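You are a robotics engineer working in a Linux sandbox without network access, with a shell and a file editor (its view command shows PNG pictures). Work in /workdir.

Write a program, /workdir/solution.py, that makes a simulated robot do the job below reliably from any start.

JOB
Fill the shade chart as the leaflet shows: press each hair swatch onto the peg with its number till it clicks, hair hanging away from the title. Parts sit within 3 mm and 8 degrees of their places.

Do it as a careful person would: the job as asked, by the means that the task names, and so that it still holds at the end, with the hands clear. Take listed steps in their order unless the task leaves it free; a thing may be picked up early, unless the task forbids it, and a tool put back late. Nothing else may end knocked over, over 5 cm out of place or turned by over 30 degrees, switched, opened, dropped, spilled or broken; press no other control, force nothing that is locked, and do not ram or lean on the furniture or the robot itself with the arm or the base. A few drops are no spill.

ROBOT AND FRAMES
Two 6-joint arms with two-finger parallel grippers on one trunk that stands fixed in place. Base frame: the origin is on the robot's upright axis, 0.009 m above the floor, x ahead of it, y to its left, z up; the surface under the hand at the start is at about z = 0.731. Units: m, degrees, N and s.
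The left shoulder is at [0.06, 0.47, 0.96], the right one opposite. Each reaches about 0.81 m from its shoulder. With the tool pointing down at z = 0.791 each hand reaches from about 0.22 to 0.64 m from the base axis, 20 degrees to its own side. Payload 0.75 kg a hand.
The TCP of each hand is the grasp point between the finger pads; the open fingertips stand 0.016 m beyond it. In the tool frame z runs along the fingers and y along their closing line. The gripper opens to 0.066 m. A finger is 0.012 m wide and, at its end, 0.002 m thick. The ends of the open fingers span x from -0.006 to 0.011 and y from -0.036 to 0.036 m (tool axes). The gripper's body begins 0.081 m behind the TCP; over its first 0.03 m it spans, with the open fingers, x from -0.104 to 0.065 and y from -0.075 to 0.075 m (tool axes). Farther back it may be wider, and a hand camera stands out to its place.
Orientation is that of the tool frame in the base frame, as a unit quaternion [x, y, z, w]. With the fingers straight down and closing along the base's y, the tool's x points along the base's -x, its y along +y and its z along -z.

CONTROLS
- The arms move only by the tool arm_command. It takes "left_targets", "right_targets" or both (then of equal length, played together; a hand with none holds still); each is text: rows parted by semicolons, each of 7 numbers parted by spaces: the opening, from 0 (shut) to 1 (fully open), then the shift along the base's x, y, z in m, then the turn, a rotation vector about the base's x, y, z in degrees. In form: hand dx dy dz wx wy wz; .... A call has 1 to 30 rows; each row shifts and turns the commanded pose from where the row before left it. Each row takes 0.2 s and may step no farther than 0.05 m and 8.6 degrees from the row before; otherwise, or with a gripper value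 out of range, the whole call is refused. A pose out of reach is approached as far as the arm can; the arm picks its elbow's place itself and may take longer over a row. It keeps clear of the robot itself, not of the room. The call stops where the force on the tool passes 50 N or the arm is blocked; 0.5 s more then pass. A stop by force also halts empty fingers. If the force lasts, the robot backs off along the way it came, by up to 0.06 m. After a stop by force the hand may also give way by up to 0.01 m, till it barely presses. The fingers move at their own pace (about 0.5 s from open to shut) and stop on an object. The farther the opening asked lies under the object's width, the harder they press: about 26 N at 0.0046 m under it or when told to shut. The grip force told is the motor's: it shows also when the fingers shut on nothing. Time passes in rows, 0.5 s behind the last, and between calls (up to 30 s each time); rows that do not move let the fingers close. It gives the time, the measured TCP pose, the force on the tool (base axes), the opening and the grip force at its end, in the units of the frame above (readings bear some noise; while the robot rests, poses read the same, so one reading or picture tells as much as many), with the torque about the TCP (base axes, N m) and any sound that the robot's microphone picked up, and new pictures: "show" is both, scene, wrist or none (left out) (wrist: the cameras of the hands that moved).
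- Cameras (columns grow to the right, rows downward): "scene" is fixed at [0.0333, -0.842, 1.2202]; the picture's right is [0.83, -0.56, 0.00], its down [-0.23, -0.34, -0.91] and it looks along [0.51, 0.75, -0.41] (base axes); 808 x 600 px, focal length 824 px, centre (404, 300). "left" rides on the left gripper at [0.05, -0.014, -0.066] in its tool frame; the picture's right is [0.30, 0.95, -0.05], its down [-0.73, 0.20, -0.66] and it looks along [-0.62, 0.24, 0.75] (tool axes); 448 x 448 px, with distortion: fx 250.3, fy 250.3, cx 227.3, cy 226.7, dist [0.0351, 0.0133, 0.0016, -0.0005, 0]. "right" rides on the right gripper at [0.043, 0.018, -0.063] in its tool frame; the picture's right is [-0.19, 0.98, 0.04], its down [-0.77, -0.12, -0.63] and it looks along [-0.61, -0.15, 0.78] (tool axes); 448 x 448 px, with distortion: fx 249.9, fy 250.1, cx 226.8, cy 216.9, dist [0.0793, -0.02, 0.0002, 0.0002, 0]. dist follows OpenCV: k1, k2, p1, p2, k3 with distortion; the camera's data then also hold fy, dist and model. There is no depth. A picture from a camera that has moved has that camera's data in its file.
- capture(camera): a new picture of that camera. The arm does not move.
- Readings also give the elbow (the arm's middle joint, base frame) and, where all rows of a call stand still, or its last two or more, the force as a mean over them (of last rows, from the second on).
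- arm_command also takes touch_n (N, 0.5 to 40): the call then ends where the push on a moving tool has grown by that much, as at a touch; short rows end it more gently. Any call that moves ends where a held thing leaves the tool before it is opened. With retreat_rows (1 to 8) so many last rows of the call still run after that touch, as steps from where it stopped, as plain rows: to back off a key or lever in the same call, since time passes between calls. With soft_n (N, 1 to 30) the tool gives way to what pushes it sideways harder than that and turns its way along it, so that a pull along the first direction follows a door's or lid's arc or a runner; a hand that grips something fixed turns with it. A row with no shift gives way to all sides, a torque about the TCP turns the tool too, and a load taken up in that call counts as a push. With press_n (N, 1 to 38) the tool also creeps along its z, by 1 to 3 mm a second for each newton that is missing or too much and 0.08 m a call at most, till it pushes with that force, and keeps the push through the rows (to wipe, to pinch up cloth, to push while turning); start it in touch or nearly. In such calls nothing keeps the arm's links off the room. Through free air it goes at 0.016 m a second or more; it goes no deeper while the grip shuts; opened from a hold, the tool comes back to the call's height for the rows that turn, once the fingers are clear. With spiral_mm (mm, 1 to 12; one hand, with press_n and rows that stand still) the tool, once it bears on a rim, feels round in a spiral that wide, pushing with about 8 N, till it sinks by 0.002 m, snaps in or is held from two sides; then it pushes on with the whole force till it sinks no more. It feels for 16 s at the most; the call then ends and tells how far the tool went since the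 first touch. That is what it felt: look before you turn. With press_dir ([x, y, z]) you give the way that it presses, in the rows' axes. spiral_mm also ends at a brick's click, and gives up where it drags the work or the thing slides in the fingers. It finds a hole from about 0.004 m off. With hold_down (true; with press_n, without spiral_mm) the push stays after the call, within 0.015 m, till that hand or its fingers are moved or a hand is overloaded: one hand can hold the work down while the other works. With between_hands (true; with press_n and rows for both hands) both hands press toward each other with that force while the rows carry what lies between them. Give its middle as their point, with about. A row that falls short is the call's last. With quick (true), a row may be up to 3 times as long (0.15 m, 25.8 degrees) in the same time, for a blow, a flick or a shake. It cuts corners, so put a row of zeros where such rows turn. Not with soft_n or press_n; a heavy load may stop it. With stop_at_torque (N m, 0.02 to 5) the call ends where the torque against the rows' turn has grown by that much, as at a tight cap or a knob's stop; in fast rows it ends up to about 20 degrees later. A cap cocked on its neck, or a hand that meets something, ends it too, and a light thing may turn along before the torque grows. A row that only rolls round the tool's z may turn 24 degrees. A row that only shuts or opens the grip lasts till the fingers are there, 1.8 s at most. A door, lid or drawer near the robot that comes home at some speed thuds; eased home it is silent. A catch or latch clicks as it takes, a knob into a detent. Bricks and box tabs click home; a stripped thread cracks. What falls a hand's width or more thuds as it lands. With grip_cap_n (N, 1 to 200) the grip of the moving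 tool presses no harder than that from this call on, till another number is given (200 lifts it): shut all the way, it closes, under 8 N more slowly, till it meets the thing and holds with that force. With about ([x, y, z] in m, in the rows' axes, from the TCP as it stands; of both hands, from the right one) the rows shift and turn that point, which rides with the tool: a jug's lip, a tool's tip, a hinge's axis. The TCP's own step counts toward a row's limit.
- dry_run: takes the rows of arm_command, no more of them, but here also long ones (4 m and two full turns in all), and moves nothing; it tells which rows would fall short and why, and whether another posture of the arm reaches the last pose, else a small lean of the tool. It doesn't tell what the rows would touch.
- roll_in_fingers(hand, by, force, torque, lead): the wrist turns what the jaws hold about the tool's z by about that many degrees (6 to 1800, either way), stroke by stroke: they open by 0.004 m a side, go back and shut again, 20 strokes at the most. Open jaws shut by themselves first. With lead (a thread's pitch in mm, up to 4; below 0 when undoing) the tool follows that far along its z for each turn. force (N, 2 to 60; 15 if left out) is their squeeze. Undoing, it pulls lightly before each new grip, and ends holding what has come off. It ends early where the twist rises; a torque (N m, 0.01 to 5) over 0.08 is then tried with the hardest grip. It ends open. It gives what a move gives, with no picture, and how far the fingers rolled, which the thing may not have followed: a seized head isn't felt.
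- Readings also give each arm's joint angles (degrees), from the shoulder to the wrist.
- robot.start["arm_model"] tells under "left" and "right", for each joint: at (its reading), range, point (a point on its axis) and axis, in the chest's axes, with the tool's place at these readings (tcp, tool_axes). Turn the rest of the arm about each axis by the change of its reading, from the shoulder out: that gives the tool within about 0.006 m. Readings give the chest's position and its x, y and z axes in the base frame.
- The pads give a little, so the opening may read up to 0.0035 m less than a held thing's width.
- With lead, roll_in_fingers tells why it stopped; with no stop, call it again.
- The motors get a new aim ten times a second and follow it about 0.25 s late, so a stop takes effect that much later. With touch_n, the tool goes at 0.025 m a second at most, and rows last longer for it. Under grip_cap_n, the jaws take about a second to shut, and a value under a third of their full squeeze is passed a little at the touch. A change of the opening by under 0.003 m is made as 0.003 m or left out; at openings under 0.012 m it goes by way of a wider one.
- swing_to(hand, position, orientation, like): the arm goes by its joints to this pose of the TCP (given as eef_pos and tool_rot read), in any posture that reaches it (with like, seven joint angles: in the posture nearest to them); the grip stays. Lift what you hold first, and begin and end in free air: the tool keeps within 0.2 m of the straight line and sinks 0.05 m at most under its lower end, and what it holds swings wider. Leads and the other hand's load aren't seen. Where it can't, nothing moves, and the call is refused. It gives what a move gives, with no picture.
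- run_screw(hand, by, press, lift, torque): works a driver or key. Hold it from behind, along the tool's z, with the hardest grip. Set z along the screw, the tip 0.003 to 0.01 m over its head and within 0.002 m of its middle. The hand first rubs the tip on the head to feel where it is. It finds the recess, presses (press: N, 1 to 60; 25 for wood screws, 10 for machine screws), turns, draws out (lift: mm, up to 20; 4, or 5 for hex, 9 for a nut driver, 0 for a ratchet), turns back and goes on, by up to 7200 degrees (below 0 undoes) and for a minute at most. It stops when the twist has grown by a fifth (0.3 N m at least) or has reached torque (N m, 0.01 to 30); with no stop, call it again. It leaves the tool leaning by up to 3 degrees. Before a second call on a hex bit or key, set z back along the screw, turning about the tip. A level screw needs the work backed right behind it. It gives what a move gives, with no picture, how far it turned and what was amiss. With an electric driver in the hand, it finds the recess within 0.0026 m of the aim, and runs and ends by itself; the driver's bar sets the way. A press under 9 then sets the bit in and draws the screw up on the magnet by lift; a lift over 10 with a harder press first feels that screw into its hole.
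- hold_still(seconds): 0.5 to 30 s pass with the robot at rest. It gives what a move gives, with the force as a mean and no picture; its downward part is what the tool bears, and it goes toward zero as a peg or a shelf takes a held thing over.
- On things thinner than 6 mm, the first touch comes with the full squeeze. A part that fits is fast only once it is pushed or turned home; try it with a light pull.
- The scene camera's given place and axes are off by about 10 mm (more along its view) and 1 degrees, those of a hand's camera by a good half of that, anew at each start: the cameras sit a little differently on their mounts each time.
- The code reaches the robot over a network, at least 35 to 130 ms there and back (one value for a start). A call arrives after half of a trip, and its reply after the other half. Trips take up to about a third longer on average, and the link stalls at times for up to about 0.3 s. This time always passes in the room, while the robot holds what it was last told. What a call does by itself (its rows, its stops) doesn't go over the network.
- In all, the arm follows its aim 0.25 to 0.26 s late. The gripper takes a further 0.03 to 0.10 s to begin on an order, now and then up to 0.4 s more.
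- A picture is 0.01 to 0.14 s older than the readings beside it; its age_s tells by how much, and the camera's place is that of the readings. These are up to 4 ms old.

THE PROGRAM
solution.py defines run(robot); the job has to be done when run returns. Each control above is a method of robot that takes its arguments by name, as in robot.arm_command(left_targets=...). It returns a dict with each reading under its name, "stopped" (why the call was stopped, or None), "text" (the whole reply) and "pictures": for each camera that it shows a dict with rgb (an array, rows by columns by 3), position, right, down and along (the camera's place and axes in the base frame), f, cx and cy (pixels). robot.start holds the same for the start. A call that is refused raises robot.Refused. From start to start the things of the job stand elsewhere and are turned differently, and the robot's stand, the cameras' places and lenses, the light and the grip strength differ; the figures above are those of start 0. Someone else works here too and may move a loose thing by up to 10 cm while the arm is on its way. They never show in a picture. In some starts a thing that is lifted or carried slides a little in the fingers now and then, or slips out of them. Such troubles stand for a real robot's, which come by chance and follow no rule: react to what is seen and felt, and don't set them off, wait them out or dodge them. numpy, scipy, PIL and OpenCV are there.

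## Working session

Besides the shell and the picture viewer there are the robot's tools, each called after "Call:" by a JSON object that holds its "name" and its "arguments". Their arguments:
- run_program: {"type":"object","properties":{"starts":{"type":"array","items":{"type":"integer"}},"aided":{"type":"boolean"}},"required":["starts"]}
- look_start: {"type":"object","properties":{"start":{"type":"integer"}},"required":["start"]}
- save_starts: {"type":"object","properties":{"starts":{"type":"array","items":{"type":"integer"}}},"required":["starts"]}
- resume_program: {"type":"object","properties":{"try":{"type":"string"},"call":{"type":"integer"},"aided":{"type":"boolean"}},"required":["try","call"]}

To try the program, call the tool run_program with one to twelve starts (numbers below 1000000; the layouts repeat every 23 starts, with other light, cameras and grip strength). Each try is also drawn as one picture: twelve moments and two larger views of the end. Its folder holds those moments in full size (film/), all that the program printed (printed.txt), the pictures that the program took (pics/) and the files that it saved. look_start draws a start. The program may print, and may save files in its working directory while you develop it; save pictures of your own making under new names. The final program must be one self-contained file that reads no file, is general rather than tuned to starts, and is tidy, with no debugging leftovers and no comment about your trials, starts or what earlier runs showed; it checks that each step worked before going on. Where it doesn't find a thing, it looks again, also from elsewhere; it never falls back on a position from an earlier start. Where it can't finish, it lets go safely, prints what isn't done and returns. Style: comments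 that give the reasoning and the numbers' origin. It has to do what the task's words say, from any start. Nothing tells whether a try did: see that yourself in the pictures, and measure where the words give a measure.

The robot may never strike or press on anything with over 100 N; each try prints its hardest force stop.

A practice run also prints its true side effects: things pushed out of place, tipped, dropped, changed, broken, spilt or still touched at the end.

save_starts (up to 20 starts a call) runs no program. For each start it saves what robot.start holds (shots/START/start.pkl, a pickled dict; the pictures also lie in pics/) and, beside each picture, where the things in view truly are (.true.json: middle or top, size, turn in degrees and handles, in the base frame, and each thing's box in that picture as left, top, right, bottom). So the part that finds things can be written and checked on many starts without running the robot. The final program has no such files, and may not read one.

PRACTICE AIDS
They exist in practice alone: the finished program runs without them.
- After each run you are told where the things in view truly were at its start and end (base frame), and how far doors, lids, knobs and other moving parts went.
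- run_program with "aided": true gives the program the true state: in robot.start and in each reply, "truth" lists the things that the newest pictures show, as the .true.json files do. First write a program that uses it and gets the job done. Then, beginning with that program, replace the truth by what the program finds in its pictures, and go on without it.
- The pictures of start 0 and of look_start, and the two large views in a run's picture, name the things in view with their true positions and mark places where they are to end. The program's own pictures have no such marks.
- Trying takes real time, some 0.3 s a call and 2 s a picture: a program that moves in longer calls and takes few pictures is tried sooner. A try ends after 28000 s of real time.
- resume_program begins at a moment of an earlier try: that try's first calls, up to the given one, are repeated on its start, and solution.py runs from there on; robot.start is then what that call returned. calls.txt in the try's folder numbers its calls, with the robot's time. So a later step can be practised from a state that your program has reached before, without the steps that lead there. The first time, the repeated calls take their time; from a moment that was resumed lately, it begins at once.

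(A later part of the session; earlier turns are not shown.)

```bash
cd /workdir && cat src/p8_job.py
```

```text
# ---------------------------------------------------------------------------
# Handling one swatch
# ---------------------------------------------------------------------------

# How far a swatch may be from where it was last seen. Between the pads it can slide and nod.
IN_HAND = np.array([0.004, 0.001, 0.004, 1.5 * DEG, 10 * DEG, 1.5 * DEG])
IN_HAND_LOOSELY = np.array([0.004, 0.003, 0.004, 6 * DEG, 10 * DEG, 6 * DEG])
ON_PEG = np.array([0.002, 0.002, 0.003, 5 * DEG, 5 * DEG, 5 * DEG])


def let_go(*arms):
    """Takes back any push, opens just enough to clear the neighbours, and draws away."""
    drive({arm: arm.tip[None] for arm in arms})
    for arm in arms:
        arm.grip(min(max(arm.opening, arm.width + PLAY), FULL_OPENING))
    for arm in arms:
        arm.move(shift(z=0.03) @ arm.tip @ shift(z=-0.025), stride=0.012)


class Errand:
    """One hand's way with one swatch, from taking it up to letting it go."""

    def __init__(self, scene, swatch, grasp, peg):
        self.scene, self.chart, self.scale = scene, scene.chart, scene.chart.scale
        self.swatch, self.grasp, self.arm, self.peg = swatch, grasp, grasp.arm, peg
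        self.face = None        # the print on its clip
        self.held = None        # its pose in the tip's frame

    def run(self, spot):
        """Brings the swatch to a spot, or with None onto its peg; failing that, puts it back."""
        self.inspect()
        origin = upright(self.swatch.pose, self.scale)
        self.take(origin)
        try:
            if spot is None:
                self.press_home()
            else:
                self.set_down(spot)
        except Setback as setback:
            DBG('   setback', setback)
            self.give_up(origin)
            raise
        if spot is None:
            self.check_seat()

    def give_up(self, origin):
        """Puts the swatch back. If it has fallen out, it is sought from where the hand is."""
        for _ in range(2):
            with suppress(Setback):
                self.arm.stay(3)
                if self.arm.width < 0.005:
                    break
                self.set_down(origin, by_sight=False)
                return
        self.swatch.pose = self.arm.tip @ self.held
        self.scene.loose.remove(self.swatch)
        let_go(self.arm)

    def inspect(self):
        """A close look: is it still there, and does it bear the right number?"""
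        scene, swatch = self.scene, self.swatch
        lying = upright(swatch.pose, self.scale)
        view = scene.look_from(self.arm, lying @ self.grasp.tip @ shift(z=-0.055))
        on_chart = self.chart.beyond(spine(lying, self.scale))[0] < 0
        ground = flatten(lying, self.chart.pose[2, 3] if on_chart else self.chart.table)
        spotted = spot_swatches(view, ground, 0.018, self.scale, may_lean=True)
        if not spotted:
            scene.loose.remove(swatch)
            scene.take_in(view, may_lean=True)
            raise Setback("the swatch is not where it was")
        DBG('   inspect', spotted[0][0], vector_from(inverse(swatch.pose) @ spotted[0][1]) * MMD)
        swatch.merit, swatch.pose = spotted[0]
        swatch.readings += read_swatch(view, swatch.pose, self.scale)
        if scene.matches().get(self.peg) is not swatch:
            raise Setback("seen closely, the swatch bears another number")
        self.face = face_reader(view, swatch.pose, self.scale)(swatch.pose)

    def take(self, lying):
        arm, grasp = self.arm, self.grasp
        goal = lying @ grasp.tip
        arm.opening = grasp.width + PLAY
        try:
            arm.settle(goal @ shift(z=-0.02), within=0.003)
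            arm.settle(goal)
            if arm.off(goal) > 0.004:
                raise Setback("the fingers do not get down beside the swatch")
            arm.grip(0)
            if abs(arm.width - grasp.width) > (0.002 if grasp.firm else 0.008):
                raise Setback("the fingers did not close on the swatch")
        except Setback:
            let_go(arm)
            raise
        # The pads draw the swatch to their middle.
        held = inverse(arm.tip) @ lying
        self.held = shift(y=-(held @ grasp.tip)[1, 3]) @ held

    def look_in_hand(self):
        view = self.arm.look()
        spread = IN_HAND if self.grasp.firm else IN_HAND_LOOSELY
        pose, likeness = track_swatch(view, view.tip @ self.held, spread, self.scale, self.face)
        DBG('   in_hand', likeness, vector_from(inverse(view.tip @ self.held) @ pose) * MMD)
        if likeness < 0.6 and fit_swatch(view, pose, self.scale, spread / 4, 0.0005)[1] < 0.65:
            raise Setback("the swatch has shifted in the fingers")
        self.swatch.pose, self.held = pose, inverse(view.tip) @ pose
        return view

    def tip_for(self, pose, height):
        """Where the tip has to be for the swatch to hang level at this height over a pose."""
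        return shift(z=height) @ pose @ inverse(self.held)

    def carry_over(self, pose):
        """Lifts gently clear of the neighbours, then goes to 0.03 m over the pose."""
        if self.arm.tip[2, 3] < self.chart.table + CRUISE - 0.02:
            self.arm.move(shift(z=0.02) @ self.arm.tip @ shift(z=-0.005), stride=0.01)
        self.scene.travel(self.arm, self.tip_for(pose, 0.03))

    def set_down(self, spot, by_sight=True):
        self.carry_over(spot)
        if by_sight:
            self.look_in_hand()
        self.arm.move(self.tip_for(spot, 0.008), stride=0.008)
        self.arm.settle(self.tip_for(spot, 0.0005), within=0.005)
        self.swatch.pose = flatten(self.arm.tip @ self.held, spot[2, 3])
        let_go(self.arm)

    def off_seat(self):
        """The swatch's shift and turn from its seat."""
        return vector_from(inverse(self.chart.seat(self.peg)) @ self.swatch.pose)

    def line_up(self):
        """Brings the clip to 3 mm over its peg. Each look shows swatch and chart together, so
        the arm's errors drop out."""
        chart, arm = self.chart, self.arm
        self.carry_over(chart.seat(self.peg))
        for clearance in (0.009, 0.003):
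            self.scene.see_chart(self.look_in_hand())
            goal = self.tip_for(chart.seat(self.peg), 2 * PEG[2] * self.scale + clearance)
            tip_on_clip = place_of(inverse(self.held))
            if abs(tip_on_clip[0]) > 0.008 or not 0.001 < tip_on_clip[2] < 0.011:
                raise Setback("the fingers hold the clip too near its edge to press it")
            if arm.slack(goal) < -2 * DEG or apart(goal, arm.tip) > 0.02:
                raise Setback("the peg is out of reach with the swatch held this way")
            arm.settle(goal, within=clearance / 3)

    def press_home(self):
        """A feeling press finds the peg from 3 mm off, and takes its push back when it ends."""
        arm = self.arm
        arm.clicked = False
        for force in (30, 38):
            off = self.off_seat()
            if length(off[:3]) > 0.003 or length(off[3:]) > 8 * DEG:
                self.line_up()
            stopped = arm.stay(10, press_n=force, spiral_mm=3, press_dir=[0, 0, -1])
            DBG('   pressed', vector_from(inverse(self.chart.seat(self.peg)) @ arm.tip @ self.held) * MMD, (stopped or '')[30:90], [l[-28:] for l in _LOG.log[-1][2]["text"].split("\n") if l.startswith("the ")])
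            self.swatch.pose = arm.tip @ self.held
            self.swatch.clicked |= arm.clicked
            if self.swatch.clicked:
                break
            self.scene.see_chart(self.look_in_hand())
        let_go(arm)

    def check_seat(self):
        self.arm.grip(FULL_OPENING)
        view = self.arm.look()
        self.scene.see_chart(view)
        self.swatch.pose, likeness = track_swatch(view, self.chart.seat(self.peg), ON_PEG,
                                                  self.scale, self.face)
        off = self.off_seat()
        DBG('   seated', likeness, off * MMD)
        if (length(off[:3]) > 0.003 or length(off[3:]) > 8 * DEG
                or (likeness < 0.6 and fit_swatch(view, self.swatch.pose, self.scale)[1] < 0.7)):
            raise Setback("the swatch does not sit on its peg")
        if not self.swatch.clicked:
            raise Setback("the swatch sits on its peg, but no click was heard")
        self.scene.loose.remove(self.swatch)
        self.chart.filled.add(self.peg)


# ---------------------------------------------------------------------------
# The job as a whole
# ---------------------------------------------------------------------------

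DRAWN_IN = 0.375    # the chart's x at which a hand reaches every peg with a pitch of 20 degrees
SHORT_OF_HOME = 0.012   # the leaflet may stand only 0.02 m behind the chart, and isn't to be hit


class Job:
    """Where it lies, the chart's far pegs are beyond both arms. So it is drawn in for the first
    two rows, by the outer pegs of the third, and slid back before that one is filled."""

    def __init__(self, scene):
        self.scene, self.chart, self.planner = scene, scene.chart, Planner(scene)
        self.near = shift(DRAWN_IN - self.chart.pose[0, 3]) @ self.chart.pose
        self.home = shift(-SHORT_OF_HOME) @ self.chart.pose
        self.last_seen = scene.matches()
        self.troubles = {}      # the last setback at each peg

    def do(self):
        self.move_chart(self.near, looks=[(0.25, 0.10, -25, -5)])
        self.planner.berths = [self.home]
        for row in ROWS[:-1]:
            self.fill(row)
        self.move_chart(self.home, looks=[(0.27, 0.17, -6, -10), (0.48, 0.16, -25, 5)])
        self.fill(LAST_ROW)

    def advance(self, peg, clearing=False):
        """Moves a peg's swatch one step on its way. Gives whether it is worth going on."""
        scene = self.scene
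        berth = self.home if peg in LAST_ROW else self.near
        try:
            swatch = scene.swatch_for(peg, self.last_seen.get(peg, self.chart).pose)
            self.last_seen[peg] = swatch
            seat = self.chart.seat(peg, berth if clearing else None)
            grasp, spot = self.planner.next_move(swatch, seat, clearing)
            DBG('PLAN', peg, grasp, swatch.pose, spot)
            Errand(scene, swatch, grasp, peg).run(spot)
        except Setback as setback:
            DBG('SETBACK', peg, setback)
            self.troubles[peg] = setback
            return not isinstance(setback, DeadEnd)
        return True

    def fill(self, row):
        """A swatch needs three moves at most. One that resists gets a second turn after the rest."""
        for peg in row * 2:
            for _ in range(7):
                if peg in self.chart.filled or not self.advance(peg):
                    break

    def move_chart(self, goal, looks):
        """Looks at the chart's way, clears it of swatches, and slides the chart along it."""
        scene, planner = self.scene, self.planner
        planner.berths = [goal]
        for arm, where in itertools.product(scene.arms[::-1], looks):
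            scene.take_in(scene.look_from(arm, outlook(arm, *where)), may_lean=True)
        for peg, _ in itertools.product(range(len(PEGS)), range(4)):
            swatch = scene.matches().get(peg)
            if peg not in self.chart.filled and (not swatch or planner.leeway(swatch.pose) < 0):
                if not isinstance(self.troubles.get(peg), DeadEnd):
                    self.advance(peg, clearing=True)
        for _ in range(6):
            try:
                self.slide_chart(goal)
            except Setback as setback:
                DBG('SETBACK slide', setback)
            let_go(*scene.arms)
            scene.find_chart()
            if apart(self.chart.pose, goal) < 0.012:
                planner.berths = []
                return
        raise Setback("the chart does not slide")

    def slide_chart(self, goal):
        scene, chart = self.scene, self.chart
        holds = {arm: chart.seat(peg, shift(z=0.0052)) @ stance(0, 15 * DEG) @ shift(z=0.003)
                 for arm, peg in zip(scene.arms, (LAST_ROW[0], LAST_ROW[-1]))}
        scene.park(scene.arms[1])
        for arm, hold in holds.items():
            arm.opening = FULL_OPENING
            scene.glide(arm, chart.pose @ hold @ shift(z=-0.05))
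            scene.see_chart(arm.look())
            arm.opening = 2 * PEG[1] + PLAY
            arm.settle(chart.pose @ hold @ shift(z=-0.015), within=0.003)
            arm.settle(chart.pose @ hold)
            arm.grip(0)
        way = poses_within(chart.pose, goal)
        for leg in np.array_split(way, len(way) // 15 + 1):
            if any(abs(arm.width - 2 * PEG[1] * chart.scale) > 0.003 for arm in holds):
                raise Setback("the fingers do not hold the peg")
            drive({arm: leg @ hold for arm, hold in holds.items()}, loaded=True)
            chart.pose = leg[-1]
            for arm, hold in holds.items():
                DBG('   slid', vector_from(inverse(leg[-1] @ hold) @ arm.tip) * MMD, arm.width, _LOG.log[-1][2][arm.side + '_wrist_force'])


def survey(scene):
    for aside in (shift(), shift(-0.015, 0, 0.015)):
        with suppress(Setback):
            return scene.get_bearings(aside)
    return scene.get_bearings(shift(0.01, 0, 0.03))


def run(robot):
    scene, troubles = Scene(robot), {}
    try:
        survey(scene)
        job = Job(scene)
        troubles = job.troubles
        job.do()
    except Setback as setback:
        print(f"Stopped: {setback}.")
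    for arm in scene.arms:
        with suppress(Setback):
            if arm.opening == 0:
                let_go(arm)
            scene.park(arm)
    for peg in sorted(set(range(len(PEGS))) - scene.chart.filled):
        print(f"Not done: row {peg // 4 + 1}, peg {peg % 4 + 1} from the left:",
              troubles.get(peg, "not reached"))
    print(f"{len(scene.chart.filled)} of {len(PEGS)} swatches have clicked onto their pegs.")
```

```bash
cd /workdir && cat src/p2_see.py src/p3_things.py src/p4_chart.py
```

```text
# ---------------------------------------------------------------------------
# Seeing: outlines of known shapes are fitted to the edges in a hand camera's picture
# ---------------------------------------------------------------------------

# Points on an outline, the way it runs there, the way out of the shape, and whether the inside
# is brighter (1), darker (-1) or only different (0).
Outline = namedtuple("Outline", "points along outward contrast")
# A fitted pose; for each outline point whether it is in sight and whether an edge lies on it;
# and how firmly the edges hold the pose (an information matrix).
Fit = namedtuple("Fit", "pose outline seen found firmness")


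def stroke(start, end, count, outward, contrast):
    points = np.linspace(start, end, count)
    same = np.ones((count, 1))
    return Outline(points, same * unit(points[-1] - points[0]), same * outward,
                   np.full(count, contrast))


def join(outlines):
    return Outline(*(np.concatenate(part) for part in zip(*outlines)))


def select(outline, keep):
    return Outline(*(part[keep] for part in outline))


def blocks(normals, limits, eye, points):
    """Whether the convex body (normals . p <= limits) lies between the eye and each point."""
    gap = limits - points @ normals.T
    rate = (eye - points) @ normals.T + 1e-12
    enter = np.where(rate < 0, gap / rate, 0).max(-1)
    leave = np.where(rate > 0, gap / rate, 1).min(-1)
    return np.maximum(enter, 0) < np.minimum(leave, 1)


# A finger is a wedge. In the tip's frame: where its far, near, inner and outer face end, and how
# they flare toward the wrist. Measured from the fingers' outlines in the hand cameras.
FINGER_END = np.array([-0.0045, 0.0054, 0.0, 0.002])
FINGER_FLARE = np.array([-0.342, 0.210, 0.090, 0.413])


def finger_point(x_face, y_face, side, width, height):
    faces = FINGER_END + FINGER_FLARE * height
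    return np.array([faces[x_face], side * (width / 2 + faces[y_face]), -height])


def finger_outline(width):
    strokes = []
    for side in (1, -1):
        for x_face, y_face, outward in ((0, 2, [-1, -side, 0]), (1, 3, [1, 0, 0.3])):
            ends = [finger_point(x_face, y_face, side, width, h) for h in (0.002, 0.026)]
            strokes.append(stroke(*ends, 16, outward, -1))
        middle = side * width / 2 * Y
        strokes.append(stroke(middle - 0.0035 * X, middle + 0.004 * X, 10, [0, -side, 1], -1))
    return join(strokes)


class View:
    """A hand camera's picture, with the arm's state when it was taken."""

    def __init__(self, picture, arm):
        self.picture, self.arm = picture, arm
        self.rgb = picture["rgb"].astype(np.float32)
        self.joints, self.width = arm.joints, arm.width
        self.locate()

    def locate(self):
        self.tip = self.arm.tip_at(self.joints)
        self.pose = self.tip @ self.arm.camera

    def pixels(self, points):
        """OpenCV's lens model; points far outside the view get a pixel outside the picture."""
        lens = self.picture
        k1, k2, p1, p2 = lens.get("dist", np.zeros(5))[:4]
        ray = (points - place_of(self.pose)) @ self.pose[:3, :3]
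        depth = np.maximum(ray[..., 2], 0.65 * length(ray[..., :2]) + 1e-6)
        x, y = ray[..., 0] / depth, ray[..., 1] / depth
        r2 = x * x + y * y
        radial = 1 + k1 * r2 + k2 * r2 * r2
        column = lens["f"] * (x * radial + 2 * p1 * x * y + p2 * (r2 + 2 * x * x))
        row = lens.get("fy", lens["f"]) * (y * radial + 2 * p2 * x * y + p1 * (r2 + 2 * y * y))
        return np.stack([column + lens["cx"], row + lens["cy"]], -1)

    def sample(self, pixels, image=None):
        image = self.rgb if image is None else image
        where = pixels.astype(np.float32).reshape(-1, *pixels.shape[-2:])
        values = cv2.remap(image, where, None, cv2.INTER_LINEAR, borderMode=cv2.BORDER_REPLICATE)
        return values.reshape(pixels.shape[:-1] + image.shape[2:])

    def colours(self, points):
        return self.sample(self.pixels(points))

    def frames(self, points):
        pixels = self.pixels(points)
        return ((pixels > 3) & (pixels < np.array(self.rgb.shape[1::-1]) - 4)).all(-1)

    def shows(self, points):
        """In the picture and not behind a finger (grown by 1 mm, except on its inner face)."""
        shown = self.frames(points)
        local = (points - place_of(self.tip)) @ self.tip[:3, :3]
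        outward = np.array([-1, 1, -1, 1])
        for side in (1, -1):
            normals = (np.array([X, X, side * Y, side * Y]) + np.outer(FINGER_FLARE, Z))
            limits = FINGER_END + [-0.001, 0.001, self.width / 2, self.width / 2 + 0.001]
            shown &= ~blocks(np.vstack([normals * outward[:, None], Z]),
                             np.r_[limits * outward, 0.001], place_of(self.arm.camera), local)
        return shown


def edge_normals(view, outline, pose):
    points = carry(pose, outline.points)
    pixels = view.pixels(points)
    along = unit(view.pixels(carry(pose, outline.points + 1e-4 * outline.along)) - pixels)
    outward = view.pixels(carry(pose, outline.points + 1e-4 * outline.outward)) - pixels
    normals = along[:, ::-1] * [-1, 1]
    return pixels, along, normals * np.where((normals * outward).sum(1) < 0, -1, 1)[:, None]


def find_edges(view, outline, pose, reach):
    """For each outline point the best edge across it, within reach pixels."""
    pixels, along, normals = edge_normals(view, outline, pose)
    steps = np.arange(-reach - 1.5, reach + 1.6, 0.5)
    line = pixels[:, None] + normals[:, None] * steps[:, None]
    profile = np.mean([view.sample(line + k * along[:, None]) for k in range(-2, 3)], 0)
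    drop = (profile[:, :-4] + profile[:, 1:-3] - profile[:, 3:-1] - profile[:, 4:]) / 2
    contrast = outline.contrast[:, None]
    strength = np.where(contrast == 0, length(drop) / 3**0.5, drop.mean(-1) * contrast)
    before, here, after = strength[:, :-2], strength[:, 1:-1], strength[:, 2:]
    # Three grey levels are above the grain. Strength saturates, so that bold print nearby does
    # not draw the outline off a faint edge.
    peak = (here >= before) & (here > after) & (here > 3)
    merit = peak * here / (np.abs(here) + 10) * np.exp(-(steps[3:-3] / reach) ** 2)
    best = np.arange(len(pixels)), merit.argmax(1)
    between = (before - after)[best] / (2 * (before - 2 * here + after)[best] - 1e-6)
    offset = steps[3:-3][best[1]] + 0.5 * np.clip(between, -1, 1)
    weight = peak[best] * here[best] / (np.abs(here[best]) + 10)
    return pixels + normals * offset[:, None], normals, weight


def fit_outline(view, shape, expected, spread, reach, start=None, occluded=True):
    """Moves a shape till its outline lies on the picture's edges.

    shape(eye) gives the outline as seen from a point in its own frame. spread tells how far
    (shift, turn; own axes) the pose may be from the expected one. The search for edges begins
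    reach pixels wide and narrows down.
    """
    pose = expected if start is None else start
    prior = np.diag(np.asarray(spread, float) ** -2)
    nudges = np.array([pose_from(1e-5 * step) for step in np.eye(6)])
    for width in [*np.geomspace(max(reach, 2), 2, 5), 2]:
        outline = shape(place_of(inverse(pose) @ view.pose))
        seen = (view.shows if occluded else view.frames)(carry(pose, outline.points))
        edges, normals, weight = find_edges(view, outline, pose, round(2 * width) / 2)
        for _ in range(4):
            pixels = view.pixels(carry(pose, outline.points))
            miss = ((edges - pixels) * normals).sum(1)
            slopes = ((view.pixels(carry(pose @ nudges, outline.points)) - pixels)
                      * normals).sum(-1) / 1e-5
            trust = seen * weight / ((width / 4) ** 2 + miss**2)
            firmness = (slopes * trust) @ slopes.T
            pull = slopes @ (trust * miss) - prior @ vector_from(inverse(expected) @ pose)
            pose = pose @ pose_from(np.linalg.solve(firmness + prior, pull))
    return Fit(pose, outline, seen, seen & (weight > 0) & (np.abs(miss) < 1.1), firmness)


def support(fit, part=True):
    """The share of the outline in sight (or of a part of it) that lies on edges."""
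    return (fit.found & part).sum() / max((fit.seen & part).sum(), 1)


def scan(view, outline, near, radius, yaws, cell):
    """Tries an outline shifted and turned in the plane of a pose. Gives (score, pose), best first.

    The picture is redrawn as seen square on, and only the directions of its edges are kept, so
    that light and colour cast don't matter. Outline points with and without a known contrast
    may lie at different heights, so each kind gets a drawing of its own.
    """
    margin = int(length(outline.points[:, :2]).max() / cell) + 3
    steps = np.arange(-int(radius / cell) - margin, int(radius / cell) + margin + 1) * cell
    plane = grid(steps, steps, [0]).reshape(len(steps), len(steps), 3)
    signed = outline.contrast != 0
    layers = []
    for kind in (signed, ~signed):
        points = carry(near, plane + Z * outline.points[kind, 2].sum() / max(kind.sum(), 1))
        drawing = cv2.GaussianBlur(np.log(view.colours(points) + 20), (0, 0), 0.7)
        slope = (cv2.Sobel(drawing, -1, 0, 1) + 1j * cv2.Sobel(drawing, -1, 1, 0)) / 8
        slope *= view.shows(points)[..., None]
        faint = 0.015**2    # steps in brightness of 1.5 % a cell count half
        if kind is signed:
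            layer = slope.mean(-1) / np.sqrt(np.abs(slope.mean(-1)) ** 2 + faint)
        else:
            layer = (slope**2).mean(-1) / ((np.abs(slope) ** 2).mean(-1) + faint)
        layers += [layer.real, layer.imag]
    layers = np.stack(layers, -1).astype(np.float32)
    scores = []
    for yaw in yaws:
        cells = np.round(carry(turn("z", yaw), outline.points)[:, :2] / cell).astype(int) + margin
        angle = np.arctan2(outline.outward[:, 1], outline.outward[:, 0]) + yaw
        wanted = [-outline.contrast * np.cos(angle), -outline.contrast * np.sin(angle),
                  ~signed * np.cos(2 * angle), ~signed * np.sin(2 * angle)]
        stencil = np.zeros((2 * margin + 1, 2 * margin + 1, 4), np.float32)
        np.add.at(stencil, tuple(cells.T), np.transpose(wanted) / len(cells))
        scores.append(cv2.matchTemplate(layers, stencil, cv2.TM_CCORR))
    best, which = np.max(scores, 0), np.argmax(scores, 0)
    peaks = np.argwhere((best == cv2.dilate(best, np.ones((7, 7)))) & (best > 0.02))
    peaks = sorted(map(tuple, peaks), key=lambda peak: -best[peak])[:40]
    return [(best[i, j], near @ level(*plane[i + margin, j + margin], yaws[which[i, j]]))
            for i, j in peaks]


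def locate_camera(arm, views):
    """Finds where the camera truly sits, from where it sees the fingers.

    The median of several pictures keeps the fingers and blurs the room away. The data give the
    camera's place within about 6 mm and 0.6 degrees.
    """
    picture = dict(views[0].picture, rgb=np.median([view.rgb for view in views], 0))
    view, outline = View(picture, arm), finger_outline(views[0].width)
    normals = edge_normals(view, outline, view.tip)[2]
    shade = np.log(cv2.GaussianBlur(view.rgb.max(-1), (0, 0), 2) + 20)
    tries = view.tip @ shift(*grid(*[np.linspace(-0.02, 0.02, 29)] * 3).T)
    pixels = view.pixels(carry(tries, outline.points))
    step = view.sample(pixels + 4 * normals, shade) - view.sample(pixels - 4 * normals, shade)
    fit = fit_outline(view, lambda eye: outline, view.tip, [0.005] * 3 + [0.5 * DEG] * 3, 10,
                      start=tries[step.mean(1).argmax()], occluded=False)
    if support(fit) < 0.7:
        raise Setback(f"the {arm.side} camera does not make out its fingers")
    arm.camera = inverse(fit.pose) @ view.pose
    for view in views:
        view.locate()


# ---------------------------------------------------------------------------
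# The kit. Its proportions were measured from pictures, for a chart 0.32 m wide; the true size
# is found at each start. Frames: x toward the title (away from the hair), y to the left, z up.
# The chart's origin is the middle of its face, a swatch's the middle of its clip's underside.
# ---------------------------------------------------------------------------

BOARD = np.array([0.135, 0.160, 0.008])     # half sizes, as are the next four
PEG = np.array([0.003, 0.006, 0.0035])
CLIP = np.array([0.009, 0.012, 0.0085])
STRIPE = np.array([0.0367, 0.0162])         # the grey field under each swatch
CHIP = np.array([0.0082, 0.0097])           # the colour sample beside it
# The pegs in the leaflet's order: row by row, beginning at the title.
PEGS = grid(0.0858 - 0.0775 * np.arange(3), 0.1240 - 0.07454 * np.arange(4), [0])
ROWS = [[0, 1, 2, 3], [4, 5, 6, 7], [8, 9, 10, 11]]
LAST_ROW = ROWS[-1]
STRIPE_AT = np.array([-0.0242, 0, 0])       # from the peg, as are the next two
CHIP_AT = np.array([-0.0215, -0.0290, 0])
NUMBER_AT = np.array([0.0, -0.0330, 0])
TITLE_FROM = 0.1106
BEVEL = 0.0014
HAIR_END = -0.0576


def hair_sections(share):
    """Middles and half axes of the tuft's oval cross-sections, from root (0) to end (1)."""
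    def curve(*values):
        return np.polyval(np.polyfit([0, 0.5, 1], values, 2), share)
    middles = np.stack([-0.010 - 0.046 * share, 0 * share, curve(0.0052, 0.0041, 0.0014)], 1)
    halves = np.stack([0 * share, curve(0.0075, 0.0125, 0.0162), curve(0.0037, 0.004, 0.003)], 1)
    return middles, halves


HAIR_MIDDLES, HAIR_HALVES = hair_sections(np.linspace(0.08, 0.9, 20))


def rectangle(middle, half, corner, counts, contrast):
    strokes = []
    for axis, other, size, span, count in zip((X, Y), (Y, X), half, half[1::-1], counts):
        for side in (1, -1):
            centre, run = middle + side * size * axis, (span - corner) * other
            strokes.append(stroke(centre - run, centre + run, count, side * axis, contrast))
    return join(strokes)


def chart_outline(scale):
    parts = [rectangle(np.zeros(3), BOARD, 0.005, (40, 34), 0),
             stroke([TITLE_FROM, -0.155, 0], [TITLE_FROM, 0.155, 0], 60, -X, -1)]
    for peg in PEGS:
        parts.append(rectangle(peg + STRIPE_AT, STRIPE, 0.006, (4, 12), -1))
        parts.append(rectangle(peg + CHIP_AT, CHIP, 0.004, (5, 4), 0))
    outline = join(parts)
    return outline._replace(points=outline.points * scale)


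def clip_outline(eye):
    """The clip's silhouette, and the creases round its top, which is its brightest face."""
    middle, strokes = CLIP * Z, []
    for run, first, second in itertools.product(range(3), (1, -1), (1, -1)):
        faces = np.array([first * np.eye(3)[run - 1], second * np.eye(3)[run - 2]])
        facing = faces @ (eye - middle) > np.abs(faces) @ CLIP
        outward, along = faces.sum(0), np.eye(3)[run]
        axis = middle + outward * (CLIP - BEVEL)
        if facing.sum() == 1:
            across = unit(np.cross(along, eye - axis))
            outward = across * np.sign(across @ outward)
            centre = axis + BEVEL * outward
        elif facing.all() and outward[2] > 0:
            centre, outward = axis + BEVEL * unit(outward), outward - 2 * Z
        else:
            continue
        span = along * (CLIP - 0.0025)
        on_top = faces.sum(0)[2] > 0
        strokes.append(stroke(centre - span, centre + span, 10 if on_top else 5, outward,
                              int(on_top)))
    return join(strokes)


def hair_outline(eye):
    sides = []
    for side in (1, -1):
        rim = HAIR_MIDDLES
        for _ in range(2):
            along = unit(np.gradient(rim, axis=0))
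            outward = side * unit(np.cross(along, eye - rim))
            rim = HAIR_MIDDLES + HAIR_HALVES * unit(HAIR_HALVES * outward)
        sides.append(Outline(rim, along, outward, np.zeros(len(rim), int)))
    return join(sides + [stroke([HAIR_END, -0.009, 0.0014], [HAIR_END, 0.009, 0.0014], 6, -X, 0)])


def box_blocks(middle, half, eye, points):
    return blocks(np.vstack([np.eye(3), -np.eye(3)]), np.r_[half + middle, half - middle],
                  eye, points)


def tuft_blocks(eye, points, grown=0.0):
    normals = np.array([X, -X, Y + 0.19 * X, -Y + 0.19 * X, Z - 0.06 * X, -Z])
    return blocks(normals, np.add([-0.009, -HAIR_END, 0.007, 0.007, 0.010, 0], grown), eye, points)


def swatch_blocks(pose, scale, eye, points):
    """Whether a swatch, grown by the 2 mm that its pose may be off, hides each point."""
    own = carry(inverse(pose), np.vstack([eye, points])) / scale
    return box_blocks(CLIP * Z, CLIP + 0.002, own[0], own[1:]) | tuft_blocks(own[0], own[1:], 0.002)


def swatch_outline(eye, scale):
    eye = eye / scale
    clip, hair = clip_outline(eye), hair_outline(eye)
    outline = join([select(clip, ~tuft_blocks(eye, clip.points)),
                    select(hair, ~box_blocks(CLIP * Z, CLIP + 0.001, eye, hair.points))])
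    return outline._replace(points=outline.points * scale)


# ---------------------------------------------------------------------------
# Finding the chart, which also serves as the target for calibrating the arms
# ---------------------------------------------------------------------------

def flatten(pose, z):
    return level(*pose[:2, 3], z, yaw_of(pose))


class Chart:
    """The chart's pose, the scale that the whole kit shares, and the pegs that are filled."""

    def __init__(self):
        self.pose, self.scale, self.filled = None, 1.0, set()

    @property
    def table(self):
        return self.pose[2, 3] - 2 * BOARD[2] * self.scale

    def seat(self, peg, pose=None):
        """The pose of a swatch that is home on this peg."""
        return (self.pose if pose is None else pose) @ shift(*PEGS[peg] * self.scale)

    def beyond(self, points, pose=None):
        """How far points lie outside the board, seen from above."""
        local = carry(inverse(self.pose if pose is None else pose), points)
        return (np.abs(local[..., :2]) - BOARD[:2] * self.scale).max(-1)

    def fit(self, view, pose, scale, loose=()):
        """The chart's pose near the given one, or None. loose: poses of swatches not on pegs.

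        A right fit has over nine tenths of the outline in sight on edges, one a peg off far less.
        """
        outline, start = chart_outline(scale), None
        for swatch in [*loose, *(self.seat(peg, pose) for peg in self.filled)]:
            outline = select(outline, ~swatch_blocks(swatch, scale, place_of(view.pose),
                                                     carry(pose, outline.points)))
        for reach in (12, 8):
            fit = fit_outline(view, lambda eye: outline, pose, [0.02] * 3 + [3 * DEG] * 3, reach,
                              start)
            start = fit.pose
        # A close look shows few edges; they do for finding the chart about where it was.
        if support(fit) < 0.88 or fit.found.sum() < 150:
            if (self.pose is None or length(place_of(fit.pose) - place_of(self.pose)) > 0.005
                    or support(fit) < 0.8 or fit.found.sum() < 50):
                return None
        from_camera = inverse(view.pose) @ fit.pose
        from_camera[:3, 3] *= self.scale / scale
        return view.pose @ from_camera

    def search(self, view, near, radius, sizes=(1.0,), loose=()):
        """The chart's pose in a view, within radius and 30 degrees of another; None if not seen."""
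        yaws = np.arange(-30, 31, 3) * DEG
        guesses = [(score, pose, scale) for scale in self.scale * np.array(sizes) for score, pose
                   in scan(view, chart_outline(scale), near, radius, yaws, 0.003)[:3]]
        for _, pose, scale in sorted(guesses, key=lambda guess: -guess[0])[:6]:
            pose = self.fit(view, pose, scale, loose)
            if pose is not None:
                return pose
        return None


# What an arm's errors are expected to be: its mount, its joints, their bending, its fingers.
ERROR_SPREAD = np.r_[[0.004] * 3, [0.4 * DEG] * 3, [1 * DEG] * 3, [2.5 * DEG] * 3,
                     [0.5 * DEG] * 3, [0.002] * 3, [0.8 * DEG] * 3]


def calibrate(arms, chart, sightings):
    """Finds the arms' errors and the chart's pose and scale that explain the sightings best.

    A sighting is a view and where its camera stood over a chart of scale 1. The arms' travel
    between views supplies the scale. Gives the largest distance left unexplained.
    """
    joints = np.array([view.joints for view, _ in sightings])

    def misfit(values):
        chart.pose, chart.scale = level(*values[:4]), values[4]
        for arm, errors in zip(arms, values[5:].reshape(len(arms), -1) * ERROR_SPREAD):
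            arm.base_error = shift(*arm.shoulder) @ pose_from(errors[:6]) @ shift(*-arm.shoulder)
            arm.joint_error, arm.sag = errors[6:12], errors[12:15]
            arm.tip_in_tool = TIP @ pose_from(errors[15:])
        seen = np.array([camera for _, camera in sightings])
        seen[:, :3, 3] *= chart.scale
        seen = chart.pose @ seen
        read = np.empty_like(seen)
        for arm in arms:
            own = [view.arm is arm for view, _ in sightings]
            read[own] = arm.tip_at(joints[own]) @ arm.camera
        turned = Rotation.from_matrix((seen @ inverse(read))[:, :3, :3]).as_rotvec()
        return np.c_[place_of(seen) - place_of(read), turned]

    noise = np.r_[[0.0007] * 3, [0.15 * DEG] * 3]
    start = np.r_[place_of(chart.pose), yaw_of(chart.pose), chart.scale,
                  np.zeros(len(arms) * len(ERROR_SPREAD))]
    best = least_squares(lambda values: np.r_[(misfit(values) / noise).ravel(), values[5:],
                                              (values[4] - 1) / 0.05],
                         start, x_scale="jac").x
    return length(misfit(best)[:, :3]).max()


# ---------------------------------------------------------------------------
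# The leaflet stands right behind the chart: an obstacle, and it bears pictures of swatches
# ---------------------------------------------------------------------------

LEAFLET_SLOPE = turn("y", -62 * DEG)
# Its dark "from above" panel is the one part that stands out in any light. In sheet widths:
LEAFLET_PANEL = rectangle(np.array([0.164, -0.3205, 0]), [0.121, 0.1445], 0.01, (20, 20), -1)


class Leaflet:
    def __init__(self, chart, views):
        behind = flatten(chart.pose, chart.table) @ shift(BOARD[0] * chart.scale + 0.04)
        guesses = []
        for view, width in itertools.product(views, (0.38, 0.42, 0.46)):
            panel = LEAFLET_PANEL._replace(points=LEAFLET_PANEL.points * width)
            guesses += [(score, pose, view, panel, width) for score, pose
                        in scan(view, panel, behind @ LEAFLET_SLOPE, 0.24, [0], 0.005)[:1]]
        for _, pose, view, panel, width in sorted(guesses, key=lambda guess: -guess[0]):
            fit = fit_outline(view, lambda eye: panel, pose, [0.03] * 3 + [4 * DEG] * 3, 10)
            if fit.found.mean() > 0.65 and support(fit) > 0.9:
                # Its foot is on the table, which settles its distance and so its size.
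                eye, ray = place_of(view.pose), place_of(fit.pose) - place_of(view.pose)
                farther = (chart.table - eye[2]) / ray[2]
                self.pose = level(*eye + farther * ray, yaw_of(fit.pose @ inverse(LEAFLET_SLOPE)))
                self.half_width = farther * width / 2
                return
        raise Setback("the leaflet is not in sight")

    def faces(self):
        """The sheet and its stand as a convex body; the stand is about half as deep as wide."""
        return np.array([LEAFLET_SLOPE[:3, 2], X, Y, -Y]), np.array([0, 1, 1, 1]) * self.half_width

    def gap(self, points):
        normals, limits = self.faces()
        return (carry(inverse(self.pose), points) @ normals.T - limits).max(-1)

    def hides(self, eye, points):
        own = inverse(self.pose)
        return blocks(*self.faces(), carry(own, eye[None])[0], carry(own, points))
```

```bash
cd /workdir && cat src/p5_swatch.py src/p6_scene.py
```

```text
# ---------------------------------------------------------------------------
# Finding swatches, and reading which peg each one belongs on
# ---------------------------------------------------------------------------

# How far a swatch that lies flat may be from a first guess.
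LYING = [0.006, 0.006, 0.0007, 0.4 * DEG, 0.4 * DEG, 10 * DEG]
# One that has fallen on a peg or on the board's edge leans by up to about 25 degrees.
LEANING = [0.005, 0.005, 0.005, 12 * DEG, 8 * DEG, 10 * DEG]
FACE = grid(np.linspace(-0.8, 0.8, 11), np.linspace(-0.85, 0.85, 17), [2]) * CLIP


def fit_swatch(view, pose, scale, spread=LYING, reach=0.003):
    """A swatch's pose near the given one, and its merit: 1 for a perfect fit, 0 for none."""
    distance = length(place_of(pose) - place_of(view.pose))
    fit = fit_outline(view, lambda eye: swatch_outline(eye, scale), pose, spread,
                      2 + reach * view.picture["f"] / distance)
    hair = fit.outline.points[:, 0] < -0.011 * scale
    if fit.seen[~hair].mean() < 0.6 or fit.seen[hair].mean() < 0.25:
        return fit.pose, 0.0
    return fit.pose, 0.65 * support(fit, ~hair) + 0.35 * support(fit, hair)


def face_reader(view, near, scale):
    """A function that gives the print on a clip's top, for poses near the given one."""
    per_metre = view.picture["f"] / length(place_of(near) - place_of(view.pose))
    grey = np.log(view.rgb.mean(-1) + 20)
    fine, broad = (cv2.GaussianBlur(grey, (0, 0), size * per_metre) for size in (0.0006, 0.002))

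    def read(poses):
        values = view.sample(view.pixels(carry(poses, FACE * scale)), fine - broad)
        return unit(values - values.mean(-1, keepdims=True))
    return read


def track_swatch(view, expected, spread, scale, face=0 * FACE[:, 0], count=2000):
    """Searches widely for a swatch's pose, by breeding the best of many random tries.

    It goes by the edges and by the clip's face, if that is known: between the fingers the
    clip's creases are too dim to hold a fit. Also gives the likeness to that face (1 at best).
    """
    read = face_reader(view, expected, scale)
    smooth = cv2.GaussianBlur(np.log(view.rgb + 20), (0, 0), 1.2)
    top = shift(z=2 * CLIP[2] * scale)
    random = np.random.default_rng(0)
    steps, pose = random.normal(size=(count, 6)), expected
    for noise in np.geomspace(0.3, 0.03, 12):
        tries = expected @ top @ pose_from(steps * spread) @ inverse(top)
        outline = swatch_outline(place_of(inverse(pose) @ view.pose), scale)
        shown = view.shows(carry(pose, outline.points))
        across = 1.5 * edge_normals(view, outline, pose)[2]
        pixels = view.pixels(carry(tries, outline.points))
        edges = length(view.sample(pixels + across, smooth) - view.sample(pixels - across, smooth))
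        likeness = read(tries) @ face
        order = np.argsort(0.03 * np.abs(steps).sum(1) - likeness
                           - 2 * (edges / (edges + 0.15)) @ shown / (shown.sum() + 1))
        pose, best = tries[order[0]], steps[order[:30]]
        first, second, third = best[random.integers(30, size=(3, 500))]
        steps = np.vstack([best, first + (second - third) / 2 + random.normal(0, noise, (500, 6))])
    return pose, likeness[order[0]]


def upright(pose, scale):
    """The pose that a leaning swatch takes when the fingers shut on its clip."""
    middle = shift(z=CLIP[2] * scale)
    return flatten(pose @ middle, (pose @ middle)[2, 3]) @ inverse(middle)


def spine(pose, scale):
    """Points along a swatch; it lies within about 0.016 m of them."""
    return carry(pose, np.linspace(0, -0.046 * scale * X, 4))


def spacing(pose, other, scale):
    """The least distance between the spines of two swatches, seen from above."""
    between = spine(pose, scale)[..., None, :2] - spine(other, scale)[..., None, :, :2]
    return length(between).min((-1, -2))


def spot_swatches(view, near, radius, scale, may_lean=False):
    """(merit, pose) of all that looks like a swatch lying level with a pose and near it.

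    Real swatches score over 0.5 in the scan and about 0.95 in the fit; a fit that has slipped
    along one scores less, and is left to lose against the right one.
    """
    from_above = swatch_outline(5 * Z, scale)
    spotted = []
    for score, guess in scan(view, from_above, near, radius, np.arange(0, 360, 10) * DEG, 0.0015):
        if score < 0.45:
            break
        pose, merit = fit_swatch(view, guess, scale)
        pose = flatten(pose, near[2, 3])
        if (may_lean and merit < 0.85 and score > 0.6
                and all(spacing(guess, other, scale) > 0.015 for _, other in spotted)):
            leaning = track_swatch(view, guess, LEANING, scale, count=6000)[0]
            leaning, better = fit_swatch(view, leaning, scale, [0.002] * 3 + [3 * DEG] * 3, 0.001)
            if better > merit + 0.1 and abs(spine(leaning, scale)[:, 2].min() - near[2, 3]) < 0.007:
                pose, merit = leaning, better - 0.03
        if merit > 0.76:
            spotted.append((merit + score / 2, pose))
    return sorted(spotted, key=lambda one: -one[0])


def patch(view, pose, half):
    """The picture of a rectangle (half sizes), seen square on; None where it is hidden."""
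    points = grid(np.linspace(1, -1, 32) * half[0], np.linspace(1, -1, 48) * half[1], [0])
    points = carry(pose, points).reshape(32, 48, 3)
    return view.colours(points) if view.shows(points).mean() > 0.97 else None


def lettering(image):
    """The ink of a printed number at a standard size, and the colour of its ground.

    Clip and chart bear the same type at different sizes, so the two can be laid on each other.
    """
    grey = image.mean(-1)
    dark, light = np.percentile(grey, [4, 75])
    ink = np.clip((light - grey) / (light - dark + 1) - 0.2, 0, 1).astype(np.float32) + 1e-6
    moments = cv2.moments(ink)
    middle = np.array([moments["m10"], moments["m01"]]) / moments["m00"]
    spread = np.sqrt(np.array([moments["mu20"], moments["mu02"]]) / moments["m00"])
    where = grid(np.linspace(-2, 2, 20), np.linspace(-1.8, 1.8, 36))[:, ::-1] * spread + middle
    ink = cv2.remap(ink, where.reshape(20, 36, 2).astype(np.float32), None, cv2.INTER_LINEAR)
    strokes = cv2.GaussianBlur(ink, (0, 0), 1.2) - cv2.GaussianBlur(ink, (0, 0), 4)
    legible = np.clip(4 * (light - dark) / light - 0.6, 0, 1)     # glare can wash a number out
    return legible * unit(strokes.ravel()), np.median(image[grey >= light], 0)


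# What one picture tells of a swatch or of a peg's field. Near, legible pictures weigh more.
Reading = namedtuple("Reading", "number colour weight")


def read_off(view, number, number_half, colour, colour_half):
    printed, coloured = patch(view, number, number_half), patch(view, colour, colour_half)
    if printed is None or coloured is None:
        return []
    strokes, white = lettering(printed)
    ray = place_of(view.pose) - place_of(number)
    weight = (0.05 + strokes @ strokes) * ray[2] / length(ray) ** 3
    return [Reading(strokes, np.median(coloured, (0, 1)) / white, weight)]


def read_field(view, seat, scale):
    return read_off(view, seat @ shift(*NUMBER_AT * scale), np.array([0.0105, 0.0163]) * scale,
                    seat @ shift(*CHIP_AT * scale), CHIP * scale / 2)


def read_swatch(view, pose, scale):
    return read_off(view, pose @ shift(z=2 * CLIP[2] * scale), (CLIP - 0.0012) * scale,
                    pose @ shift(-0.035 * scale, 0, 0.007), np.array([0.01, 0.005]) * scale)


def summary(readings):
    weights = [reading.weight for reading in readings]
    return (np.average([reading.number for reading in readings], 0, weights),
            np.average([reading.colour for reading in readings], 0, weights))


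def mismatch(swatch_readings, field_readings):
    """About 0.15 for a swatch and its own field, and 0.35 or more for any other.

    The number tells like shades apart, and the colour like numbers (0.8 and 0.9). Against their
    whites, hair is a third darker than its printed sample. Hue counts more than brightness.
    """
    if not swatch_readings:
        return 1.0
    (number, hair), (printed, chip) = summary(swatch_readings), summary(field_readings)
    tint = np.log((hair + 0.05) / (0.65 * chip + 0.13))
    return (1 - number @ unit(printed)) / 2 + length(tint - 0.65 * tint.mean())


# ---------------------------------------------------------------------------
# The scene: what lies where, how the hands get about in it, and how they look round
# ---------------------------------------------------------------------------

TABLE_GUESS = 0.735     # the task's figure; good to 0.01 m, which does for looking round
STAND_X = 0.19          # the robot's own stand begins just behind this line
CRUISE = 0.06           # a carried swatch passes 0.02 m over those on the chart, and no higher

# The hand's corners in the tip's frame: fingers, body (the task's figures), camera housing.
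HAND = np.vstack([grid([-0.005, 0.005], [-0.036, 0.036], [0]),
                  grid([-0.03, 0.02], [-0.06, 0.06], [-0.05]),
                  grid([-0.04, 0.065], [-0.075, 0.075], [-0.085, -0.13]),
                  grid([-0.108], [-0.03, 0.03], [-0.097]),
                  grid([-0.145], [-0.03, 0.03], [-0.13, -0.18])])

# Looks at the table, for the left arm and mirrored for the right: x, y, yaw, pitch. The first
# six cover the arm's half of the work top; the others add its rim and what the fingers hid.
OUTLOOKS = [(0.29, 0.35, -6, -10), (0.46, 0.37, -6, -10), (0.55, 0.24, -6, 0),
            (0.42, 0.18, -6, -10), (0.29, 0.19, -6, -10), (0.30, 0.03, -6, -5),
            (0.36, 0.27, -6, 0), (0.50, 0.30, -6, 0), (0.54, 0.42, 10, 0),
            (0.38, 0.46, 30, -10), (0.42, 0.12, -45, 5), (0.38, 0.10, -130, -10),
            (0.38, 0.28, -130, -10), (0.36, 0.48, -130, -10)]
# Looks at the chart from all round, in its frame (x, y, z, yaw, pitch). They turn each wrist
# joint through the range that it will work in, which sets the joints' errors apart.
CHART_LOOKS = [(-0.17, 0.07, 0.10, -10, 0), (-0.15, 0.10, 0.05, 0, 20),
               (-0.10, 0.13, 0.06, -45, 0), (-0.06, 0.17, 0.06, -90, 0),
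               (-0.02, 0.21, 0.06, -125, 0), (0.02, 0.16, 0.06, -55, 30),
               (-0.14, 0.22, 0.10, -60, 10)]
# The strip between the arms where the chart is sought, and the sizes it may seem to have
# while neither its scale nor its distance is known.
MIDDLE = shift(0.48, 0, TABLE_GUESS + 2 * BOARD[2])
ANY_SIZE = np.arange(0.88, 1.13, 0.04)


def mirrored(arm, x, y, z, yaw, pitch):
    return shift(x, arm.sign * y, z) @ stance(arm.sign * yaw * DEG, pitch * DEG)


def outlook(arm, x, y, yaw, pitch):
    return mirrored(arm, x, y, TABLE_GUESS + 0.135, yaw, pitch)


class Swatch:
    """A loose swatch."""

    def __init__(self, pose, merit):
        self.pose, self.merit, self.readings, self.clicked = pose, merit, [], False


class Scene:
    def __init__(self, robot):
        self.arms = [Arm(robot, side) for side in ("left", "right")]
        self.chart, self.leaflet = Chart(), None
        self.fields = []        # for each peg, readings of its number and colour sample
        self.loose = []

    # Getting about

    def room(self, tips):
        """How far the hand stays from the leaflet and from the robot's stand."""
        corners = carry(tips, HAND)
        room = corners[..., 0].min(-1) - STAND_X + 0.02
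        return np.minimum(room, self.leaflet.gap(corners).min(-1)) if self.leaflet else room

    def park(self, arm):
        rest = mirrored(arm, 0.30, 0.46, TABLE_GUESS + 0.17, 0, 0)
        if arm.off(rest) > 0.04:
            self.glide(arm, rest)

    def travel(self, arm, goal):
        """One arm works at a time; the other waits beside the work."""
        for other in self.arms:
            if other is not arm:
                self.park(other)
        self.glide(arm, goal)

    def glide(self, arm, goal):
        """Up, across and down. Where the hand would swing near something, it turns elsewhere."""
        table = TABLE_GUESS if self.chart.pose is None else self.chart.table
        ends = [shift(z=max(0, table + CRUISE - tip[2, 3])) @ tip for tip in (arm.tip, goal)]
        open_place = np.array([0.42, arm.sign * 0.28, 0])
        routes = []
        for share in (0, 0.3, 0.6, 1):
            by_way_of = [shift(*share * (open_place - place_of(tip @ shift(z=-0.2)))[:2]) @ tip
                         for tip in ends if share]
            stops = [arm.tip, ends[0], *by_way_of, ends[1], goal]
            routes.append(np.vstack([arm.path(*leg) for leg in zip(stops, stops[1:])]))
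        enough = min(0.03, self.room(np.array([arm.tip, goal, *ends])).min() - 0.003)
        drive({arm: max(routes, key=lambda route: min(self.room(route).min(), enough))})

    def look_from(self, arm, tip):
        arm.opening = FULL_OPENING
        self.travel(arm, tip)
        return arm.look()

    # Looking round

    def get_bearings(self, aside):
        """Calibrates cameras and arms, and finds the chart, the leaflet and the swatches.

        aside shifts all looks, so that a second attempt sees things from elsewhere.
        """
        survey, sightings = [], []
        for arm in self.arms:
            views = [self.look_from(arm, aside @ outlook(arm, *where)) for where in OUTLOOKS[:6]]
            locate_camera(arm, views)
            survey += views
            self.calibrate_by(views[-1], sightings)
            if not any(view.arm is arm for view, _ in sightings):
                self.calibrate_by(self.look_from(arm, outlook(arm, 0.27, 0.1, -10, 5)), sightings)
            if not sightings:
                raise Setback("the chart is not in sight")
            for where in CHART_LOOKS:
                tip = aside @ self.chart.pose @ mirrored(arm, *where)
                if arm.slack(tip) > 0:
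                    self.calibrate_by(self.look_from(arm, tip), sightings)
            if sum(view.arm is arm for view, _ in sightings) < 4:
                raise Setback(f"the {arm.side} camera sees too little of the chart")
        views = survey + [view for view, _ in sightings if view not in survey]
        for view in views:
            view.locate()
        self.leaflet = Leaflet(self.chart, views)
        self.fields = [sum((read_field(view, self.chart.seat(peg), self.chart.scale)
                            for view in views), []) for peg in range(len(PEGS))]
        if not all(self.fields):
            raise Setback("not all numbers on the chart could be read")
        for view in survey:
            self.take_in(view)

    def calibrate_by(self, view, sightings):
        chart = self.chart
        pose = chart.fit(view, chart.pose, chart.scale) if sightings else None
        if pose is None:
            pose = chart.search(view, MIDDLE, 0.2, ANY_SIZE)
        if pose is not None:
            camera = inverse(pose) @ view.pose
            camera[:3, 3] /= chart.scale
            sightings.append((view, camera))
            chart.pose = flatten(pose, pose[2, 3])
            # The model leaves about 0.5 mm unexplained while the chart lies still.
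            if calibrate(self.arms, chart, sightings) > 0.003:
                raise Setback("the chart was moved between two looks")

    def take_in(self, view, may_lean=False):
        """Notes the loose swatches that a view shows, on the table or on the chart."""
        chart, scale = self.chart, self.chart.scale
        eye, axis = place_of(view.pose), view.pose[:3, 2]
        for height in (chart.table, chart.pose[2, 3]):
            middle = shift(*eye + axis * (height - eye[2]) / axis[2])
            for merit, pose in spot_swatches(view, middle, 0.19, scale, may_lean):
                on_chart = chart.beyond(spine(pose, scale)[:1])[0] < 0
                if ((on_chart == (height > chart.table) or tilt_of(pose) > 5 * DEG)
                        and not self.leaflet.hides(eye, spine(pose, scale)).any()
                        and all(spacing(pose, chart.seat(peg), scale) > 0.015
                                for peg in chart.filled)):
                    self.note(view, merit, pose)

    def note(self, view, merit, pose):
        """Of sightings that overlap, the best one stands."""
        scale = self.chart.scale
        rivals = [one for one in self.loose if spacing(pose, one.pose, scale) < 0.018]
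        swatch = next((one for one in rivals if apart(pose, one.pose) < 0.004
                       and abs(yaw_of(inverse(pose) @ one.pose)) < 10 * DEG), None)
        if swatch is None:
            if any(one.merit >= merit for one in rivals):
                return
            swatch = Swatch(pose, merit)
            self.loose = [one for one in self.loose if one not in rivals] + [swatch]
        if merit > swatch.merit:
            swatch.pose, swatch.merit = pose, merit
        swatch.readings += read_swatch(view, pose, scale)

    def matches(self):
        """For each free peg the loose swatch that belongs on it, where one has been seen."""
        free = [peg for peg in range(len(PEGS)) if peg not in self.chart.filled]
        costs = np.array([[mismatch(swatch.readings, self.fields[peg]) for peg in free]
                          for swatch in self.loose]).reshape(-1, len(free))
        # A swatch isn't made to fit a peg only because that peg is left over.
        return {free[column]: self.loose[row] for row, column in zip(*linear_sum_assignment(costs))
                if costs[row, column] < costs[row].min() + 0.1}

    def swatch_for(self, peg, near):
        """The swatch for a peg. If it isn't known, looks round, beginning near a pose."""
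        looks = [(arm, outlook(arm, *where)) for arm in self.arms for where in OUTLOOKS]
        while peg not in self.matches():
            if not looks:
                raise DeadEnd("its swatch is nowhere to be seen")
            looks.sort(key=lambda look: apart(look[1] @ shift(-0.07), near))
            self.take_in(self.look_from(*looks.pop(0)), may_lean=True)
        return self.matches()[peg]

    def see_chart(self, view):
        """Takes the chart's pose from a view."""
        chart, loose = self.chart, [swatch.pose for swatch in self.loose]
        pose = chart.fit(view, chart.pose, chart.scale, loose)
        if pose is None:
            pose = chart.search(view, chart.pose, 0.13, loose=loose)
        if pose is None:
            raise Setback("the chart is not where it was")
        DBG('   chart', vector_from(inverse(chart.pose) @ pose) * MMD)
        # The fit is best near the hand, so that is where it is laid level.
        near = shift(*place_of(inverse(pose) @ view.tip)[:2])
        chart.pose = flatten(pose @ near, chart.pose[2, 3]) @ inverse(near)

    def find_chart(self):
        """Looks for the chart from where the hands are, and then from farther off."""
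        looks = [(arm, arm.tip) for arm in self.arms]
        looks += [(arm, outlook(arm, *where)) for arm in self.arms for where in OUTLOOKS[3:6]]
        for arm, tip in looks:
            with suppress(Setback):
                return self.see_chart(self.look_from(arm, tip))
        raise DeadEnd("the chart is nowhere to be seen")
```

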